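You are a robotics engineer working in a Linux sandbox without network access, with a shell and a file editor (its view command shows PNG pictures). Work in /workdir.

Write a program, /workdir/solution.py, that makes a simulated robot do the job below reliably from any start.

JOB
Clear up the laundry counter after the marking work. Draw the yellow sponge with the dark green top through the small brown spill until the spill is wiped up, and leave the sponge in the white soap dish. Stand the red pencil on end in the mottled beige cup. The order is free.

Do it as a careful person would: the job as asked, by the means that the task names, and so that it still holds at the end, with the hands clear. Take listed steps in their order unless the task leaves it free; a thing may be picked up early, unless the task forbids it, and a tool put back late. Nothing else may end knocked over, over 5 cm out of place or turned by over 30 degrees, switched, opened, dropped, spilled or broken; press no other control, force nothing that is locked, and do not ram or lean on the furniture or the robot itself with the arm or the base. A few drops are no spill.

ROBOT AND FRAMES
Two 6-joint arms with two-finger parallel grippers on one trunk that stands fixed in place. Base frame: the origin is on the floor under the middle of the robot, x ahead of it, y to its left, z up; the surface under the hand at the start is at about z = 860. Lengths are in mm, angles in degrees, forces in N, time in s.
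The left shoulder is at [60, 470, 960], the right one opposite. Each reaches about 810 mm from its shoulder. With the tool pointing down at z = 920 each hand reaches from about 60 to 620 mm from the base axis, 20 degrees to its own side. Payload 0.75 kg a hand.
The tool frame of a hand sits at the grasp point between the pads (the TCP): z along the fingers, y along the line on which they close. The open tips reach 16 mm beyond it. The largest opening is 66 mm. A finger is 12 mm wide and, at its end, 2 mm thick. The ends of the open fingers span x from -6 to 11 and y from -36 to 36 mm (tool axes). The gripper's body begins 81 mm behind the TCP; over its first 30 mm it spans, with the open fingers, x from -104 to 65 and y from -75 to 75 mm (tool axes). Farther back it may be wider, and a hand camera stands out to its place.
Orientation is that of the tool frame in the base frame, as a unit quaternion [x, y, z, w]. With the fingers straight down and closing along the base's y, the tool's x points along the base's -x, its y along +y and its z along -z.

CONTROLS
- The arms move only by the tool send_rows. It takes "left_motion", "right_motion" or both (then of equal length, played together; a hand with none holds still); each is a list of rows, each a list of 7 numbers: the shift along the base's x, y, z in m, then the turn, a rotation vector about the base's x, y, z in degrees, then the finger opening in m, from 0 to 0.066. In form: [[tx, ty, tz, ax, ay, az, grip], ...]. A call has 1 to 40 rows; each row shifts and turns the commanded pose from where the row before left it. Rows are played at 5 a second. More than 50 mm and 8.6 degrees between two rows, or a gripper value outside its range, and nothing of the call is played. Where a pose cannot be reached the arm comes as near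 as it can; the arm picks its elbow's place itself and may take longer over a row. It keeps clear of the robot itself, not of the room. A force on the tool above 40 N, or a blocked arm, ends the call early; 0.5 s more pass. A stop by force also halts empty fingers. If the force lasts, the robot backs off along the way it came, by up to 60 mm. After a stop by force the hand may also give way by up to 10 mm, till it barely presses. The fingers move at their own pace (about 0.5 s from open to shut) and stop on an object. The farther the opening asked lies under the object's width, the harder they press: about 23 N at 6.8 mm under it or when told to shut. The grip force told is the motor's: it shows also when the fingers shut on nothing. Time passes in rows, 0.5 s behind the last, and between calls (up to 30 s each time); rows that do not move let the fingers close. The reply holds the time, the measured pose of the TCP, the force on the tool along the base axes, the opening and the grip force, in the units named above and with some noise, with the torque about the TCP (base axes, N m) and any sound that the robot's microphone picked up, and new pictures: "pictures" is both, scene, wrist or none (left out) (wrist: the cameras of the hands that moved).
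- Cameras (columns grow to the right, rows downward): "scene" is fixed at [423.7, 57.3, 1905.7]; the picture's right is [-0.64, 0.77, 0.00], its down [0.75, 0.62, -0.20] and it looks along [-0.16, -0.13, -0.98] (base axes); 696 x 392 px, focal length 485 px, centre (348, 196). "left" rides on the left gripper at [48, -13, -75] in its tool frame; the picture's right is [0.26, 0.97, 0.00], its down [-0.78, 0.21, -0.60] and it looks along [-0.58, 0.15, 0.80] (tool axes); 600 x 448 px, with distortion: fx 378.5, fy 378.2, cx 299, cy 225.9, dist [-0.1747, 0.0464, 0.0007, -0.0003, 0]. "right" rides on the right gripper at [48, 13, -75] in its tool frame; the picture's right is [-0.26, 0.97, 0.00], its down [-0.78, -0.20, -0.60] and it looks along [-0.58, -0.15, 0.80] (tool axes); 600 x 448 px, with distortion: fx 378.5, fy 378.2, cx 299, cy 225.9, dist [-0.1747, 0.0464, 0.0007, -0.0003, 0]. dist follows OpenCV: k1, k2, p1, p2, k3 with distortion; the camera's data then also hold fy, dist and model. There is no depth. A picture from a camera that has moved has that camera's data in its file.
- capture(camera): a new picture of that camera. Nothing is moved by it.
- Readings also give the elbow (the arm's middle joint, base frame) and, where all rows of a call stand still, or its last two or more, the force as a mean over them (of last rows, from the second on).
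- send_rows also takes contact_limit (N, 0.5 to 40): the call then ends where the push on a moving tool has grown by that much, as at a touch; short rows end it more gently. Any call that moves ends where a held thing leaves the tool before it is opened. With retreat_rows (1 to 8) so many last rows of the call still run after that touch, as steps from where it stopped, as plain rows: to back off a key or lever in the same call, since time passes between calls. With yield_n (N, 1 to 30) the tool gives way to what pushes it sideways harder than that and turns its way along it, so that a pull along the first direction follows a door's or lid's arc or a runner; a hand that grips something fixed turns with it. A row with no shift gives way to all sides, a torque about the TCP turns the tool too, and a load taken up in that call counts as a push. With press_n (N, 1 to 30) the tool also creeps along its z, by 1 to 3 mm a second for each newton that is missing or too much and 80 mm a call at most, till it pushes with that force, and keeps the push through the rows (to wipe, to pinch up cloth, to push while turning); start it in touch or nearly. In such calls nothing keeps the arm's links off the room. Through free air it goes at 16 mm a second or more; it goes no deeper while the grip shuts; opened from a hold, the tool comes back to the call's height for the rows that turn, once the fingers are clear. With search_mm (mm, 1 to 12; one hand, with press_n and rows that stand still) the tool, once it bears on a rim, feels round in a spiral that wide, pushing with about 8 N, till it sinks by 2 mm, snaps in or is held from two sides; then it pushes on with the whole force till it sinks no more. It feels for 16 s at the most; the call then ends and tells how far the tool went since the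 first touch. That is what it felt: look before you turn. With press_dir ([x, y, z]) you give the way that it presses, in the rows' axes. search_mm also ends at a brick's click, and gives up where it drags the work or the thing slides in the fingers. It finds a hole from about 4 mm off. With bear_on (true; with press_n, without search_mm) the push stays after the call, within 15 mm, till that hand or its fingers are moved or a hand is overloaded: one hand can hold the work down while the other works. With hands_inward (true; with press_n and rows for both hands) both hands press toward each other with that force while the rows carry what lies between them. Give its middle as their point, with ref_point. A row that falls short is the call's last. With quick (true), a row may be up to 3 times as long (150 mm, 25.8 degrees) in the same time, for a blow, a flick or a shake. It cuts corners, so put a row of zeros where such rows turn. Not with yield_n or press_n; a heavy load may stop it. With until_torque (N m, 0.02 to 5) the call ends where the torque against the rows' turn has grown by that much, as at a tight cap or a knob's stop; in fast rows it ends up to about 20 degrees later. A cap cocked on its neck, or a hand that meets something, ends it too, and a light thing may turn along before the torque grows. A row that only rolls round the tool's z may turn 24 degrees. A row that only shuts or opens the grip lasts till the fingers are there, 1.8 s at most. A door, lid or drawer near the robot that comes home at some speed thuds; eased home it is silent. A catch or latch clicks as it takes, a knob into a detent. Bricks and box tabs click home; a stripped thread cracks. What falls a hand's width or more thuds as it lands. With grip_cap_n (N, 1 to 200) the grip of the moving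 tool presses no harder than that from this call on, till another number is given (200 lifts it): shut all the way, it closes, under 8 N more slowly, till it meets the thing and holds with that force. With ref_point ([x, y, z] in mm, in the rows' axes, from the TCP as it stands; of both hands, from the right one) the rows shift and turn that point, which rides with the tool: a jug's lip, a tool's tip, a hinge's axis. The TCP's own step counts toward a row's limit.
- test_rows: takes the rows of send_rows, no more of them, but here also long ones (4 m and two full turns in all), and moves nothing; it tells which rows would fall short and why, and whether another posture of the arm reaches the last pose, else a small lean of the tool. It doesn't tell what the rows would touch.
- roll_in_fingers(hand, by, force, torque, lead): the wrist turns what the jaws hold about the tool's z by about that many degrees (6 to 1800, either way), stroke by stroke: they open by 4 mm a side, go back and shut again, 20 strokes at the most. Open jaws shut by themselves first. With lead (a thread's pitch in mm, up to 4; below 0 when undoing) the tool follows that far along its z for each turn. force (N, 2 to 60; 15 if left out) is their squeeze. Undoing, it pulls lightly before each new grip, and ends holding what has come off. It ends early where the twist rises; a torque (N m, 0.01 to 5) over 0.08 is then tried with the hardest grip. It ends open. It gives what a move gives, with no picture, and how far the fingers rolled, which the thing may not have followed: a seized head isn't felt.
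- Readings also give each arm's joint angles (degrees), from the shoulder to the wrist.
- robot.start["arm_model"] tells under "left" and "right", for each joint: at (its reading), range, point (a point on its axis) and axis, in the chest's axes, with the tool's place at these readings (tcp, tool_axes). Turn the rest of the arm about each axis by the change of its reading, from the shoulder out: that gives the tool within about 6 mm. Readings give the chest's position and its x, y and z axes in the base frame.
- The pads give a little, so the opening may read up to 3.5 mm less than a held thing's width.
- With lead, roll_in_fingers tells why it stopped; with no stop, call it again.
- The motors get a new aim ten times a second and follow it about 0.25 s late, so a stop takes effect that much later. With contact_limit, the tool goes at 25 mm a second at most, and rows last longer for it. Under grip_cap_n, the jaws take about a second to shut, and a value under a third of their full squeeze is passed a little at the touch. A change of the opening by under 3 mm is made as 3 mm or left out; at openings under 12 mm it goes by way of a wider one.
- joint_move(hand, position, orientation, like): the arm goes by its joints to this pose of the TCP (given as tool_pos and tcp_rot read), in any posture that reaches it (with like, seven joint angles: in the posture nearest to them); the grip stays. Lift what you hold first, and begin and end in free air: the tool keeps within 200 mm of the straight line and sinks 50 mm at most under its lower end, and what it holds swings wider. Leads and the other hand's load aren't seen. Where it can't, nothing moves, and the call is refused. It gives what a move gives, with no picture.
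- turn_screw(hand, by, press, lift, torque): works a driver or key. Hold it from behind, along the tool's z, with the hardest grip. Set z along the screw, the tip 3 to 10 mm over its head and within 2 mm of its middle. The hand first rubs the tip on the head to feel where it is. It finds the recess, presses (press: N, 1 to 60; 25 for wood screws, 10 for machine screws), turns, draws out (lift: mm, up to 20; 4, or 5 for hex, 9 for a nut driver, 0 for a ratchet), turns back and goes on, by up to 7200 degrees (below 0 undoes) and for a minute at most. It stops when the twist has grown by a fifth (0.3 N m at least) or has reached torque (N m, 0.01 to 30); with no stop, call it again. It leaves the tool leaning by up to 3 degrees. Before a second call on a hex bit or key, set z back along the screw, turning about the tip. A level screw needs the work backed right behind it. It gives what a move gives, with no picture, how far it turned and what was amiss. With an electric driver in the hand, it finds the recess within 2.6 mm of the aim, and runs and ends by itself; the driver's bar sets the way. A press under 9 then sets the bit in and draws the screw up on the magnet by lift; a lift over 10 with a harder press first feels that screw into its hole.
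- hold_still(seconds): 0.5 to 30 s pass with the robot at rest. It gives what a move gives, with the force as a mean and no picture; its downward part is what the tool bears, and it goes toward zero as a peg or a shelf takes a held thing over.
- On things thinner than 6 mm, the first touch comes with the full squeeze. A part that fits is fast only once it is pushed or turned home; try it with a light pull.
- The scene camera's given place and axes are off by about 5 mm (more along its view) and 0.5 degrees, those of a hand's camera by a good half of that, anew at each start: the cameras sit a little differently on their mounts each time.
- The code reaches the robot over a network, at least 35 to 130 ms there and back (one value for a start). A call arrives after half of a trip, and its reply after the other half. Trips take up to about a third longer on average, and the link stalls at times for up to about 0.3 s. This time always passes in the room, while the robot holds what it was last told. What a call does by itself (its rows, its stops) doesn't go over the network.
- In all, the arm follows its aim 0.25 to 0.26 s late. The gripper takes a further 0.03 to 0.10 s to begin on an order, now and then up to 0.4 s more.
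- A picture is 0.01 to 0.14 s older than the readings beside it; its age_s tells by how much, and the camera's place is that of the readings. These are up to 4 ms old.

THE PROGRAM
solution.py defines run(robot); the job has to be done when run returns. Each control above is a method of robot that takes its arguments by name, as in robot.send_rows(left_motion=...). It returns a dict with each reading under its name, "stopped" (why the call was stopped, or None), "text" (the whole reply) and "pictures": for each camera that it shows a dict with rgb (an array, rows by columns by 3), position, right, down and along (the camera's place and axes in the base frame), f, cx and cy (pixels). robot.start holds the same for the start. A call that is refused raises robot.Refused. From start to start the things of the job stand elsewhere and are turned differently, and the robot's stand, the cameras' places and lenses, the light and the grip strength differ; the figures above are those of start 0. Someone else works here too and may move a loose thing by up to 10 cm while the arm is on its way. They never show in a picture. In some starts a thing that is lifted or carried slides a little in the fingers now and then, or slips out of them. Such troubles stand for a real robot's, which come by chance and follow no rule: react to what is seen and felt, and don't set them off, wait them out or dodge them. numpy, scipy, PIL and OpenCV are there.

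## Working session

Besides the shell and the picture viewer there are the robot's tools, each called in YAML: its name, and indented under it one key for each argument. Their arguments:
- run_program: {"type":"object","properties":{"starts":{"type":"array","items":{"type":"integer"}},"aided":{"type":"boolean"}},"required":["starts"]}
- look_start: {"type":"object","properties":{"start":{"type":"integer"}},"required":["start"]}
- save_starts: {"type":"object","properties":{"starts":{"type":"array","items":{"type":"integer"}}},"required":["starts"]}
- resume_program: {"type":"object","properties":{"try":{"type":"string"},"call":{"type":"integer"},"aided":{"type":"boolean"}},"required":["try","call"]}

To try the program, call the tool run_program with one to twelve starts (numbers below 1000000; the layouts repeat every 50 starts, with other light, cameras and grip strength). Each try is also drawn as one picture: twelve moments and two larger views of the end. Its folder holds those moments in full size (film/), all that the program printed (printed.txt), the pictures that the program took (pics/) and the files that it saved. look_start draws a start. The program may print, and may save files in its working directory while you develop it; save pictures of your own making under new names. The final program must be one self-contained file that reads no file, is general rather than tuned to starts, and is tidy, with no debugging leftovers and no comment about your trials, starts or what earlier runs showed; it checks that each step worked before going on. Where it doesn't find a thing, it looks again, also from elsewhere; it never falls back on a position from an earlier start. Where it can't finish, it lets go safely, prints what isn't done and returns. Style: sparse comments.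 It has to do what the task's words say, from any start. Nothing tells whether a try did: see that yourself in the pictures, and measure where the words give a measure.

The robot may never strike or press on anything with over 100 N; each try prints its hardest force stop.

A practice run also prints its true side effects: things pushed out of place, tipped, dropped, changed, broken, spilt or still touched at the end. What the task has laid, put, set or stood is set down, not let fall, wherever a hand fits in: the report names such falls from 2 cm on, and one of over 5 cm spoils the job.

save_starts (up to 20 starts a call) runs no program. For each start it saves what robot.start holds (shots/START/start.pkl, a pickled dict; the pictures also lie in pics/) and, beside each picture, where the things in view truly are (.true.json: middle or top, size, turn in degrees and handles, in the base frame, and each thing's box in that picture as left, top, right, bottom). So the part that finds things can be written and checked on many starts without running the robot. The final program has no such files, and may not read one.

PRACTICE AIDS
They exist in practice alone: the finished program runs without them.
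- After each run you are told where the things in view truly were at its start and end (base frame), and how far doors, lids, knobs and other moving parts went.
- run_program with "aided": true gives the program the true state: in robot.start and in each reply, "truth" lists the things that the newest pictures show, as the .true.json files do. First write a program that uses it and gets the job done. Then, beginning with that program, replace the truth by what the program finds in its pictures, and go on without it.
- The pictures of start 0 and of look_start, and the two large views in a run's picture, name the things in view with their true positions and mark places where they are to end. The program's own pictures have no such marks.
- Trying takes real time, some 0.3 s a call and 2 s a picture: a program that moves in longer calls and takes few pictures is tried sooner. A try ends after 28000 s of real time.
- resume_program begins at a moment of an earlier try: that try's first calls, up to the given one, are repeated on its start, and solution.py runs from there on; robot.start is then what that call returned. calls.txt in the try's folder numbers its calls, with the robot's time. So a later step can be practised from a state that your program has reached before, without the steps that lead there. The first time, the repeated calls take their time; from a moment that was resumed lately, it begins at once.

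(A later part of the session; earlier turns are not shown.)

```bash
cd /workdir && wc -l src/*.py && cat build.sh && cat src/f_counter.py
```

```text
   93 src/a_geom.py
  109 src/b_view.py
  200 src/c_find.py
  296 src/d_hand.py
  302 src/e_fit.py
  203 src/f_counter.py
  438 src/g_sponge.py
  201 src/h_pencil.py
   32 src/w_run.py
 1874 total
#!/bin/bash
cd /workdir; cat src/[a-w]_*.py "$@" > solution.py; python3 -m py_compile solution.py && wc -l solution.py


FINDERS = {"sponge": find_sponge, "dish": find_dish, "pencil": find_pencil, "cup": find_cup}
SOLIDS = {"sponge": (SPONGE, SPONGE_TOP), "dish": (DISH, DISH_TOP), "cup": ((CUP_RADIUS,) * 3, CUP_TOP),
          "pencil": ((PENCIL_HALF, PENCIL_RADIUS, 0.0), TABLE + 2 * PENCIL_RADIUS)}
CLUTTER_TOP = TABLE + 130
LOOKOUTS = [(-10, 340, 4), (-10, 200, 4), (-10, 50, 4), (90, 30, 12), (90, 160, 12), (90, 290, 12),
            (190, 290, 16), (190, 170, 16), (170, 60, 18)]  # beyond the counter's edge, to the side, and pitch


def distance_from(mask):
    """Signed distance in mm."""
    if not mask.any():
        return np.full(mask.shape, 999.0)
    return CELL * (ndimage.distance_transform_edt(~mask) - ndimage.distance_transform_edt(mask))


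class Counter:
    """What lies where, and how the hands get about between it."""

    def __init__(self, robot):
        self.robot, readings = robot, dict(robot.start)
        self.left, self.right = (Hand(robot, side, readings) for side in ("left", "right"))
        self.cast = View(robot.start["pictures"]["scene"]).colour_cast()
        self.things, self.origins, self.view, self.spill = {}, {}, None, None
        self.glimpsed = np.zeros((3, *GRID.shape[:2]), bool)  # the ground as the hands saw it
        self.clutter = self.walls = self.covered = distance_from(self.glimpsed[0])
        self.front = CORNER[0]

    @property
    def area(self):
        return region() & (GRID[..., 0] > self.front - 4)

    def home(self, hand):
        """Out of the scene camera's way; over the counter with a load."""
        x, z = (self.front + 110, 1030) if hand.load else (hand.shoulder[0] + 170, 1130)
        return np.array([x, hand.shoulder[1], z]), attitude(0)

    def get_ready(self):
        glimpses = []
        for hand in (self.left, self.right):
            views, (pos, rot) = [hand.look()], self.home(hand)
            for stop in ((hand.pos + pos) / 2 + [40, 0, 0], pos):
                hand.go(stop, rot)
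                views.append(hand.look())
            hand.calibrate(views)
            glimpses += views
        self.survey()
        self.origins = {name: copy.copy(thing) for name, thing in self.things.items() if thing}
        self.glimpsed = np.any([self.ground(view, 25) for view in glimpses], 0)

    def picture(self):
        view = View(self.robot.capture(camera="scene")["pictures"]["scene"], self.cast)
        self.left.hide(view)
        self.right.hide(view)
        return view

    def survey(self):
        """Note the things of the job and all else that stands on the counter."""
        for hand in (self.right, self.left):
            if np.linalg.norm(hand.pos - self.home(hand)[0]) > 20:
                self.park(hand)
        self.view = self.picture()
        self.things = {name: finder(self.view, self.area) for name, finder in FINDERS.items()}
        if not self.left.load and not self.right.load:
            self.map_clutter(self.view)

    def ground(self, view, margin):
        """Maps of what a view shows, where that is neither wood nor the job's things, and where it is not flat either."""
        tone = view.tone
        wood, seen = from_above(view, wooden(tone), TABLE)
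        flat = np.maximum(brown(tone), ramp(tone[..., 0], -0.2, -0.4) * ramp(tone[..., 1], -0.1, 0.1))
        other = seen - wood
        for name, thing in self.things.items():
            if thing:
                shape, top = SOLIDS[name]
                for z in (TABLE, top):
                    spots = view.pos[:2] + (GRID - view.pos[:2]) * (view.pos[2] - z) / (view.pos[2] - TABLE)
                    other[box_distance(thing.local(spots), shape) < margin] = 0
        return np.array([seen, other, other - from_above(view, flat, TABLE)[0]]) > 0.5

    def map_clutter(self, view):
        """At the back, what is unseen or runs off the map counts as a wall; all other things as lower."""
        maps = self.ground(view, 8)
        seen, covered, raised = np.where(maps[0], maps, self.glimpsed)
        self.front = GRID[np.argmax((maps[0] & ~covered)[:, np.abs(GRID[0, :, 1]) < 330].mean(1) > 0.55), 0, 0]
        raised = ndimage.binary_opening(raised & (GRID[..., 0] > self.front + 20), iterations=6)
        back = GRID[..., 0] > self.front + 250
        unseen = ndimage.binary_opening(~seen, iterations=6) & back
        walls = ndimage.binary_propagation(unseen | raised & back & (np.abs(GRID[..., 1]) > 470),
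                                           mask=(unseen | raised) & back)
        self.covered = distance_from(ndimage.binary_opening(covered | ~seen, iterations=3))
        self.clutter, self.walls = distance_from(raised), distance_from(walls)

    def search(self, finder):
        """Look once more from above, and then along the counter with the free hands."""
        found = finder(self.picture(), self.area)
        for hand in (self.right, self.left):
            if found is None and not hand.load:
                for ahead, aside, pitch in LOOKOUTS:
                    pos = np.array([self.front + ahead, np.copysign(aside, hand.shoulder[1]), 1060])
                    self.travel(hand, *hand.above(pos, attitude(0, pitch), 0))
                    found = finder(hand.look(), self.area)
                    if found is not None:
                        break
                self.park(hand)
        return found

    def find(self, name):
        self.things[name] = self.things[name] or self.search(FINDERS[name])
        if not self.things[name]:
            raise Trouble(f"the {name} is nowhere to be seen")
        return self.things[name]

    def shift_all(self, shift):
        """Take up the scene camera's error, which is much the same all over the counter."""
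        if np.linalg.norm(shift) < 25:
            for thing in filter(None, self.things.values()):
                thing.xy = thing.xy + shift

    def gap(self, points, skip=()):
        """The least distance of points from the things on the counter."""
        cells = cells_of(points)
        gaps = [self.walls[cells], np.maximum(self.clutter[cells], points[:, 2] - CLUTTER_TOP)]
        for name, thing in self.things.items():
            if thing and name not in skip:
                shape, top = SOLIDS[name]
                gaps.append(np.maximum(box_distance(thing.local(points), shape), points[:, 2] - top))
        return float(np.min(gaps))

    def travel(self, hand, pos, rot, skip=()):
        """Take a hand to a pose by the lowest way that is clear."""
        def room(pose):
            points = hull(*pose, hand.grip, hand.load)
            return min(self.gap(points, skip), points[:, 2].min() - TABLE)

        goal = hand.posture(pos, rot)
        if goal is None:
            raise Trouble("a place is out of reach")
        enough, ways = min(25, room((hand.pos, hand.rot)) - 3, room((pos, rot)) - 3), []
        for rise in (0, 30, 60, 100, 150):
            z = min(hand.pos[2], pos[2]) + rise
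            stops = [hand.lean_to_reach(at(p, z), r, at(p, z)) for p, r in ((hand.pos, hand.rot), (pos, rot)) if p[2] < z]
            way = hand.sweep([hand.posture(*stop[1]) for stop in stops if stop] + [goal])
            ways.append((min(map(room, way)), way))
            if ways[-1][0] >= enough:
                break
        if hand.play(max(ways, key=first)[1]):
            raise Trouble("the arm was stopped on its way")

    def park(self, hand):
        hand.grip = hand.grip if hand.load else OPEN
        self.travel(hand, *self.home(hand))

    def withdraw(self, hand):
        """Take an empty hand up from whatever it is near."""
        if hand.pos[2] < CUP_TOP + 50:
            hand.go(*hand.above(hand.pos, hand.rot, 45), step=10)
        hand.set_grip(OPEN)

    def vantage(self, hand, points, pos, rot, margin):
        """Look from the nearest place behind or above a pose from which the hand's camera shows all points."""
        yaw, best = yaw_pitch(rot)[0], (np.inf, None)
        for rise in (0, 25, 50, 90):
            for back in range(5, 260, 15):
                found = hand.lean_to_reach(pos + rise * UP - back * toward(yaw), rot, points.mean(0))
                if found and hand.sees(points, *found[1], margin):
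                    gap = min(self.gap(hull(*found[1], OPEN)), found[1][0][2] - pos[2] + 25)
                    cost = np.hypot(rise, back) + 3 * found[0] + 6 * max(0, 25 - gap)
                    best = min(best, (cost, found[1]), key=first)
                    break
        if best[1] is None:
            raise Trouble("there is no place to look from")
        self.travel(hand, *best[1])
        return hand.look()

    def poke(self, hand, spot, way, distance, yaw):
        """Push with the nearly shut fingertips against the sponge's side at spot, with a heading near yaw."""
        opening, best, skip = 14.0, (np.inf, None), ("sponge", "dish")
        for swing in range(-90, 91, 30):
            for pitch in (30, 10):
                rot = attitude(yaw + swing, pitch)
                found = hand.lean_to_reach(spot + distance * way - TIP * rot[:, 2], rot, spot + distance * way, 32)
                if found:
                    rot = found[1][1]
                    points = fingers(opening) @ rot.T
                    points = points[points[:, 2] < points[:, 2].min() + 26]
                    tips = points[:8]
                    flare = (points @ way).max() - (tips @ way).max()
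                    lead = tips.mean(0) + way * ((points @ way).max() - tips.mean(0) @ way)
                    pos = spot - at(lead, tips[:, 2].min())
                    gap = min(self.gap(hull(pos + k * way, rot, opening), skip) for k in (-8, distance))
                    cost = 2 * flare + np.ptp(tips[:, 2]) + 0.2 * found[0] + 2 * max(0, 15 - gap) + 0.06 * abs(swing)
                    best = min(best, (cost, (pos, rot)), key=first)
        if best[1] is None:
            raise Trouble("a place is out of reach")
        pos, rot = best[1]
        hand.grip = opening
        self.travel(hand, *hand.above(pos - 10 * way, rot, 35))
        hand.settle(*hand.above(pos - 10 * way, rot, 0), tolerance=2.5, tries=3)
        hand.go(*hand.above(pos + distance * way, rot, 0), step=4)
        hand.play(hand.line([hand.above(pos - 6 * way, rot, rise) for rise in (3, 40)], 12))
        hand.set_grip(OPEN)
```

```bash
cd /workdir && cat src/g_sponge.py
```

```text
DISH_FLOOR, DISH_INSIDE = TABLE + 4, np.array([51.0, 36.0])
SPONGE_HEIGHT = SPONGE_TOP - TABLE
SPONGE_BODY = block((-48, 48), (-33, 33), (-SPONGE_HEIGHT, 0))
SPONGE_CORNERS = np.array([[48.0, 33, 0], [-48, 33, 0], [-48, -33, 0], [48, -33, 0]])
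PUSH, DRAG = 12.0, 3.0  # how far the first finger pushes the sponge aside, and how far that draws it back
FIRM, LIGHT = (16.0, 44.0), (13.0, 52.0)  # how far the fingertips go under the sponge's top, and their opening
DRAW, SWIVEL = 32.0, 14.0  # how far the dish may be slid and turned
PITCHES = (48, 40, 32, 24)


def grip_on(pitch, depth):
    """The middle of the sponge's top and its axes, in the tool's frame."""
    rot = attitude(0, pitch)
    return FINGERTIP + rot.T @ [0, 0, depth], rot.T


def turned_from(usual, yaw):
    """What it costs to turn the hand from a heading at which it has looked: its errors turn with it."""
    return 0.0 if usual is None else 0.2 * abs(wrap(yaw - usual))


def pitch_costs(depth, plan, usual=30, weight=0.1):
    return {pitch: min(plan(grip_on(pitch, depth))[0], 300) + weight * abs(pitch - usual) for pitch in PITCHES}


class Sponge:
    """Takes, carries and sets down the sponge with the right hand."""

    def __init__(self, counter):
        self.counter, self.hand = counter, counter.right
        self.held = self.gripped = self.taken_from = self.level = None

    def accept(self, name, seen):
        """Note a thing as the hand has seen it, and with it the hand's own level."""
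        top = SOLIDS[name][1]
        if not seen or abs(seen.centre[2] - top) > 28 or np.linalg.norm(seen.tilt) > 24:
            raise Trouble(f"the {name} is not where it was")
        self.counter.things[name] = self.hand.adopt(seen, top)
        return self.counter.things[name]

    def glance(self, name, yaw):
        (shape, top), thing = SOLIDS[name], self.counter.find(name)
        points = outline_of(thing, shape, (top, top - 12))
        view = self.counter.vantage(self.hand, points, at(thing.xy, TABLE + 115), attitude(yaw, 12), 50)
        return self.accept(name, (fit_sponge if name == "sponge" else fit_dish)(view, thing))

    def sight(self, name, pose, rise):
        """Look from afar, then from just over the pose in which the hand will work, for its errors change with it.

        Returns the thing, and the first sight of it with the hand's pose and level."""
        hand, (close, leeway) = self.hand, (close_sponge, 50) if name == "sponge" else (close_dish, 25)
        yaw = yaw_pitch(pose(self.counter.find(name), None)[1])[0]
        thing = self.glance(name, yaw)
        overview = thing, (hand.pos, hand.rot), (hand.tilt, hand.lift)
        for _ in range(4):
            expected = at(thing.xy, SOLIDS[name][1])
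            self.counter.travel(hand, *self.post(*hand.above(*pose(thing, yaw), rise)))
            seen = close(hand.look(), expected, turn([0, 0, thing.yaw]))
            thing = self.accept(name, seen)
            if np.linalg.norm(thing.xy - overview[0].xy) > leeway:
                break
            if np.linalg.norm(seen.centre - expected) < 8 and np.linalg.norm(seen.tilt) < 5:
                return thing, overview
        raise Trouble(f"the {name} is not where it was")

    def post(self, pos, rot):
        """A hand that points far forward steps back to see what lies under its fingers."""
        yaw, pitch = yaw_pitch(rot)
        for back in np.arange(2 * (pitch - 40), 0, -8):
            pose = pos - back * toward(yaw), rot
            if self.hand.reaches(*pose) and self.counter.gap(hull(*pose, OPEN), ("sponge", "dish")) > 15:
                return pose
        return pos, rot

    def entry(self, sponge, yaw, pitch, side, depth, lean):
        """The fingers open no wider than the sponge: one goes down first and pushes it, then the other follows."""
        lower = OPEN / 2 * np.radians(lean)
        stages = [(9, -14, 18), (9, 9, 18), (4, 9, 18), (0, 9, 18), (-4, 9, 18)]
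        stages += list(np.linspace(stages[-1], (-PUSH, 12 + lower, lean), 9)[1:])
        stages += [(-PUSH, deeper + lower, lean) for deeper in np.arange(depth, 12, -4)[::-1]]
        poses = []
        for out, deep, roll in stages:
            rot = turn(-side * roll * toward(yaw)) @ attitude(yaw, pitch)
            place = at(sponge.xy, SPONGE_TOP - deep) + side * (OPEN / 2 + out) * toward(yaw + 90)
            poses.append((place - rot @ (FINGERTIP + [0, side * OPEN / 2, 0]), rot))
        return poses

    def entry_cost(self, sponge, poses):
        poses = [poses[k] for k in (0, 1, 4, -1)]
        bend = min(self.hand.bend(*pose, extra=18) for pose in poses)
        if bend <= LEAST_BEND:
            return np.inf
        pos, rot = poses[-1]
        yaw, pushed = yaw_pitch(rot)[0], pos + rot @ FINGERTIP
        body = at(pushed, SPONGE_TOP) + SPONGE_BODY @ turn([0, 0, yaw]).T
        gap = min(self.counter.gap(np.vstack([hull(*pose, OPEN), body]), ("sponge",)) for pose in poses)
        stretch = max(self.hand.stretch(*pose) for pose in poses)
        return (2 * max(0, 20 - gap) + 0.5 * max(0, self.counter.front + 50 - pushed[0]) + 2 * max(0, stretch - 565)
                + max(0, 28 - bend) + 0.1 * abs(wrap(yaw - self.hand.outward(sponge.xy))))

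    def best_entry(self, sponge, depth, costs, usual=None):
        for lean in (0, 7, 13):
            options = [(costs[pitch] + turned_from(usual, yaw), self.entry(sponge, yaw, pitch, side, depth, lean))
                       for pitch in PITCHES for yaw in (sponge.yaw, sponge.yaw + 180) for side in (1, -1)]
            cost, poses = min(((cost + self.entry_cost(sponge, poses), poses) for cost, poses in options), key=first)
            if np.isfinite(cost):
                return poses
        raise Trouble("the sponge is out of reach")

    def take(self, depth, squeeze, costs, level=None):
        """Pick the sponge up; costs tells for each pitch of the fingers how badly it suits the work to come."""
        hand = self.hand
        if self.held:
            raise Trouble("the sponge is still in the hand")
        sponge = self.sight("sponge", lambda guess, yaw: self.best_entry(guess, depth, costs, yaw)[-1], depth + 22)[0]
        poses = self.best_entry(sponge, depth, costs, yaw_pitch(hand.rot)[0])
        self.counter.travel(hand, *poses[0], ("sponge",))
        hand.settle(*poses[0], tolerance=2)
        hand.go(*poses[1], step=10)
        hand.settle(*poses[1], tolerance=2)
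        hand.play(poses[2:])
        hand.settle(*poses[-1], tries=2)
        hand.set_grip(squeeze, 3)
        top, (yaw, pitch) = at(poses[-1][0] + poses[-1][1] @ FINGERTIP, SPONGE_TOP), yaw_pitch(hand.rot)
        self.gripped = (top - DRAG * toward(yaw) - hand.pos) @ hand.rot * [1, 0, 1], attitude(0, pitch).T
        self.hold(*self.gripped)
        self.taken_from, self.level = Thing(top, yaw), level or (hand.tilt, hand.lift)
        self.counter.things["sponge"] = None
        hand.go(*hand.above(hand.pos, hand.rot, 28))
        self.measure()
        return sponge

    def hold(self, centre, rot):
        self.held = centre, rot
        self.hand.load = [centre + SPONGE_BODY @ rot.T]

    def measure(self):
        """Check that the sponge is still held, and note how it sits."""
        hand, view = self.hand, self.look()
        seen = fit_held(view, *self.placed(self.gripped))
        if seen:
            self.hold((seen.centre - hand.pos) @ hand.rot, hand.rot.T @ seen.rot)

    def look(self):
        view = self.hand.look()
        if not self.hand.holds:
            raise Trouble("the sponge left the fingers")
        return view

    def placed(self, held):
        return self.hand.pos + self.hand.rot @ held[0], self.hand.rot @ held[1]

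    def sole_at(self, held, xy, z, yaw, most):
        """The lean, and the pose that puts the held sponge's lowest edge at height z; or None."""
        rot = turn([0, 0, yaw]) @ held[1].T
        found = self.hand.lean_to_reach(at(xy, z + SPONGE_HEIGHT) - rot @ held[0], rot, at(xy, z), most)
        if not found:
            return None
        lean, (pos, rot) = found
        lowest = (pos + (held[0] + SPONGE_BODY @ held[1].T) @ rot.T)[:, 2].min()
        pos = pos + (z - lowest) * UP
        return (lean, (pos, rot)) if (pos + BODY @ rot.T)[:, 2].min() > TABLE + 12 else None

    def let_go(self):
        """Open and rise; the sponge fills the whole opening, so see that it stays behind."""
        hand, held, (centre, spin) = self.hand, self.held, self.placed(self.held)
        pos, rot = hand.pos, hand.rot
        self.held, hand.load = None, []
        hand.set_grip(OPEN, 3)
        for deeper in (0, 3, 0):
            hand.play(hand.line([hand.above(pos, rot, rise) for rise in (20, 48)], 5))
            if stays_behind(hand.look(), centre, spin):
                self.counter.things["sponge"] = Thing(centre, heading(spin[:, 0]))
                return
            hand.go(pos - deeper * UP, rot, step=8)
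        hand.set_grip(LIGHT[1], 3)
        self.hold(*held)
        raise Trouble("the sponge clings to the fingers")

    def resting_pose(self):
        """The pose for setting the sponge on bare wood within easy reach, near where it lay."""
        counter, hand, place, spots, options = self.counter, self.hand, self.taken_from, [], []
        for shift in itertools.product(range(-140, 141, 20), repeat=2):
            for yaw in (place.yaw, hand.outward(place.xy + shift)):
                spot = Thing(place.xy + shift, yaw)
                points = outline_of(spot, SPONGE, [TABLE])
                gap = min(counter.gap(points), counter.covered[cells_of(points)].min())
                if counter.spill is not None:
                    gap = min(gap, box_distance(spot.local(counter.spill), SPONGE).min())
                spots.append((0.1 * np.hypot(*shift) + 0.04 * abs(wrap(yaw - place.yaw)) + max(0, 25 - gap), spot))
        for cost, spot in sorted(spots, key=first)[:40]:
            found = self.sole_at(self.held, spot.xy, TABLE, spot.yaw, 12)
            if found:
                lean, pose = found
                gap = counter.gap(hull(*pose, OPEN))
                options.append((cost + 2 * lean + 2 * max(0, 20 - gap) + 0.3 * max(0, hand.stretch(*pose) - 530), pose))
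        if not options:
            raise Trouble("the sponge cannot be set down")
        return min(options, key=first)[1]

    def put_back(self):
        hand = self.hand
        hand.tilt, hand.lift = self.level
        pose = self.resting_pose()
        self.counter.travel(hand, *hand.above(*pose, 28))
        hand.go(*pose, step=8)
        hand.settle(*pose, tolerance=2.5, tries=2)
        self.let_go()

    def recover(self):
        if self.held and self.hand.holds:
            self.put_back()
        else:
            self.held, self.hand.load = None, []
            self.hand.set_grip(OPEN)
            self.counter.withdraw(self.hand)
            self.hand.tilt, self.hand.lift = np.eye(3), 0.0


class SpongeChore:
    def __init__(self, sponge):
        self.sponge, self.counter, self.hand = sponge, sponge.counter, sponge.hand

    def recover(self):
        self.sponge.recover()

    give_up = recover


class Wiping(SpongeChore):
    task = "wiping up the spill"
    press, wet = 11.0, None

    def done(self):
        counter = self.counter
        if counter.spill is not None:
            self.wet = residue(counter.view, counter.spill)
            return not len(self.wet)
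        counter.spill = find_spill(counter.view, counter.area)
        if counter.spill is None:
            counter.spill = counter.search(find_spill)
        if counter.spill is None:
            raise Trouble("the spill is nowhere to be seen")
        self.wet = counter.spill
        return False

    def strokes(self, spill, held, aside=0.0):
        """The cost, and the poses at both ends of a stroke across the spill with the sponge flat on the counter."""
        best, hand = (np.inf, None), self.hand
        body = [held[0] + SPONGE_BODY @ held[1].T]
        for swing in (0, 15, -15, 30, -30, 45, -45):
            yaw = hand.outward(spill.mean(0)) + swing
            local = Thing(spill.mean(0), yaw).local(spill)
            low, high = local.min(0), local.max(0)
            middle = at(spill.mean(0), TABLE) + toward(yaw) * ((low[0] + high[0]) / 2 + aside)
            cost, ends = 0.1 * abs(swing), []
            for side, edge in ((-1, low[1]), (1, high[1])):
                choices = []
                for beyond in (36, 25, 12, 0, -12):
                    found = self.sponge.sole_at(held, middle + toward(yaw + 90) * (edge + side * beyond), TABLE, yaw, 16)
                    if found:
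                        gap = self.counter.gap(hull(*found[1], FIRM[1], body), ("sponge",))
                        price = 0.012 * (36 - beyond) ** 2 + 2 * max(0, 14 - gap) + 2 * found[0]
                        choices.append((price + 0.2 * max(0, hand.stretch(*found[1]) - 555), found[1]))
                price, pose = min(choices, key=first, default=(np.inf, None))
                cost, ends = cost + price, ends + [pose]
            best = min(best, (cost, ends), key=first)
        return best

    def run(self):
        sponge, hand, spill = self.sponge, self.hand, self.wet
        listed = self.counter.find("sponge")
        seen = sponge.take(*FIRM, pitch_costs(FIRM[0], lambda held: self.strokes(spill, held)))
        if np.linalg.norm(seen.xy - listed.xy) < 25:
            spill = spill + seen.xy - listed.xy
        for aside in (-7, 7):
            ends = self.strokes(spill, sponge.held, aside)[1]
            if not ends:
                raise Trouble("the spill is out of reach")
            start, end = ends
            self.counter.travel(hand, *hand.above(*start, 25))
            hand.settle(*hand.above(*start, 10), tolerance=2.5, tries=3)
            low = [(pos - self.press * UP, rot) for pos, rot in (start, end, start)]
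            if hand.play(hand.line(low + [hand.above(*start, 28)], 12)):
                hand.go(*hand.above(hand.pos, hand.rot, 30))
                self.press -= 4
            sponge.measure()
        self.press = min(self.press + 2, 15)
        sponge.put_back()


class Stowing(SpongeChore):
    task = "leaving the sponge in the soap dish"
    seated, draws, glare = False, 0, 250.0  # glare: how much change in the picture is put down to the light
    dish = level = yaw = None

    def done(self):
        sponge = self.counter.things["sponge"]
        self.seated = self.seated and bool(sponge) and rim_share(self.counter.view, sponge) > 0.35
        return self.seated

    def pose(self, dish, held, usual=None):
        """The cost and the pose for setting the held sponge into the dish, with a heading near usual if given."""
        best = (np.inf, None)
        for yaw in (dish.yaw, dish.yaw + 180):
            found = self.sponge.sole_at(held, dish.xy, DISH_FLOOR + 2, yaw, 32)
            if found:
                lean, (pos, rot) = found
                pos = pos - 0.1 * lean * toward(self.hand.outward(dish.xy))
                gap = self.counter.gap(hull(pos, rot, OPEN), ("sponge", "dish"))
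                cost = lean + 2 * max(0, 20 - gap) + 0.03 * abs(wrap(yaw - self.hand.outward(dish.xy)))
                best = min(best, (cost + turned_from(usual, yaw), (pos, rot)), key=first)
        return best

    def reachable(self, *arguments):
        pose = self.pose(*arguments)[1]
        if not pose:
            raise Trouble("the dish is out of reach")
        return pose

    def uncover(self):
        """Take the sponge off a dish that it has missed."""
        things, sponge = self.counter.things, self.sponge
        dish = things["dish"] or self.dish
        if box_distance(dish.local(outline_of(self.counter.find("sponge"), SPONGE, [TABLE])), DISH).min() < 6:
            things["dish"] = dish
            sponge.take(*FIRM, pitch_costs(FIRM[0], lambda held: [0]), self.level)
            sponge.put_back()
            self.counter.survey()

    def too_far(self, dish):
        return not any(self.sponge.sole_at(grip_on(pitch, LIGHT[0]), dish.xy, DISH_FLOOR + 2, dish.yaw + half, 20)
                       for pitch in PITCHES for half in (0, 180))

    def astride(self, dish, pitch):
        """The pose with a fingertip on either side of the wall at the dish's near end."""
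        out = self.hand.outward(dish.xy)
        rot = attitude(out + wrap(dish.yaw + 90 - out, 180), pitch)
        wall = at(dish.xy, DISH_FLOOR) - (DISH[0] - 2) * toward(out + wrap(dish.yaw - out, 180))
        return wall - 12 * toward(yaw_pitch(rot)[0]) - rot @ FINGERTIP, rot

    def draw_near(self):
        """Slide and turn the dish toward the arm, but keep it close to where it first stood."""
        hand, counter, listed = self.hand, self.counter, self.counter.find("dish")
        origin, out = counter.origins.get("dish", listed), hand.outward(listed.xy)
        away = listed.xy - DRAW * toward(out)[:2] - origin.xy
        goal = Thing(origin.xy + away * DRAW / max(DRAW, np.linalg.norm(away)),
                     origin.yaw - np.clip(wrap(origin.yaw - out, 180), -SWIVEL, SWIVEL))
        pitches = [pitch for pitch in (32, 40, 48, 54) if hand.bend(*self.astride(listed, pitch), extra=pitch - 36) > LEAST_BEND]
        if not pitches or counter.gap(outline_of(goal, DISH, [DISH_TOP]), ("dish", "sponge")) < 0:
            return
        dish = self.sponge.glance("dish", yaw_pitch(self.astride(listed, 0)[1])[0])
        (pos, rot), spin = self.astride(dish, pitches[0]), turn([0, 0, wrap(goal.yaw - dish.yaw, 180)])
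        end = at(dish.xy + goal.xy - listed.xy, 0) + spin @ (pos - at(dish.xy, 0))
        hand.grip = PINCH
        counter.travel(hand, *hand.above(pos, rot, 35))
        hand.touch_down(pos, rot)
        hand.set_grip(0, 3)
        if 2 < hand.width < 8:
            hand.go(at(end, hand.pos[2] - 10), spin @ rot, step=6)
        hand.set_grip(PINCH, 3)
        hand.go(*hand.above(hand.pos, hand.rot, 45), step=10)

    def run(self):
        sponge, hand = self.sponge, self.hand
        if self.dish:
            self.uncover()
        if self.draws < 2 and self.too_far(self.counter.find("dish")):
            self.draws += 1
            self.draw_near()
            self.counter.survey()
        depth = LIGHT[0]
        costs = pitch_costs(depth, lambda held: self.pose(self.counter.find("dish"), held))
        pitch = yaw_pitch(sponge.best_entry(self.counter.find("sponge"), depth, costs)[-1][1])[1]
        dish, overview = sponge.sight("dish", lambda guess, yaw: self.reachable(guess, grip_on(pitch, depth), yaw), 22)
        self.dish, self.level, self.yaw = dish, (hand.tilt, hand.lift), yaw_pitch(hand.rot)[0]
        sponge.take(*LIGHT, pitch_costs(depth, lambda held: self.pose(dish, held, self.yaw), pitch, 1.5))
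        hand.tilt, hand.lift = self.level
        self.counter.travel(hand, *hand.above(*self.reachable(dish, sponge.held, self.yaw), 30))
        sponge.measure()
        self.confirm(dish)
        self.land(*self.reachable(dish, sponge.held, self.yaw))
        sponge.let_go()
        self.seat(*overview)
        self.seated = True

    def confirm(self, dish):
        """The held sponge hides the dish from the hand's camera, so see from above that it is still there."""
        if change_about(dish, self.counter.view, self.counter.picture()) > self.glare:
            self.glare *= 5
            self.counter.survey()
            raise Trouble("the dish is not where it was")

    def land(self, pos, rot):
        """Lower the sponge; where the rim pushes it up in the fingers, lift it and move away from that side."""
        sponge, hand = self.sponge, self.hand
        for tries in range(5):
            hand.settle(*hand.above(pos, rot, 15), tolerance=1.2)
            free, (centre, spin) = sponge.look(), sponge.placed(sponge.held)
            hand.go(pos, rot, step=5)
            hand.settle(pos, rot, tries=2)
            rise, side = pushed_up(free, sponge.look(), centre, spin)
            if rise < 3 + tries or not side.any():
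                return
            hand.go(*hand.above(pos, rot, 15), step=8)
            pos = pos - at(4 * spin @ side, 0)
        raise Trouble("the sponge does not go into the dish")

    def seat(self, dish, post, level):
        """From where the empty dish was seen, see that the sponge lies flat in it; push it off the rim if not."""
        hand = self.hand
        for tries in range(6):
            hand.tilt, hand.lift = level
            self.counter.travel(hand, *post)
            view = hand.look()
            seen = fit_sponge(view, dish, SPONGE_TOP + 8, 10.0)
            if not seen or np.linalg.norm(seen.xy - dish.xy) > 40 or rim_share(view, dish) < 0.27:
                break
            self.counter.things["sponge"] = seen
            tops = seen.centre + SPONGE_CORNERS @ seen.rot.T
            if tops[:, 2].max() < DISH_FLOOR + SPONGE_HEIGHT + 6.5:
                return
            hand.tilt, hand.lift = self.level
            self.nudge(tops - SPONGE_HEIGHT * seen.rot[:, 2] + at(self.dish.xy - dish.xy, 0), 8 + 2 * tries)
        raise Trouble("the sponge does not lie in the dish")

    def nudge(self, corners, beyond):
        dish, sides = self.dish, []
        for k in range(4):
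            out = toward(dish.yaw + 90 * k)
            pair = corners[np.argsort(corners @ out)[2:]]
            over = (pair - at(dish.xy, 0)) @ out - DISH_INSIDE[k % 2]
            sides.append(((pair[:, 2] + 0.6 * np.clip(over, -4, 12)).mean(), k, out, pair, over))
        _, _, out, pair, over = max(sides)
        spot = pair.mean(0) + np.clip((over[0] - over[1]) / 12, -0.3, 0.3) * (pair[0] - pair[1])
        self.counter.poke(self.hand, at(spot, DISH_TOP + 9), -out, max(over.max(), 0) + beyond, self.yaw)
```

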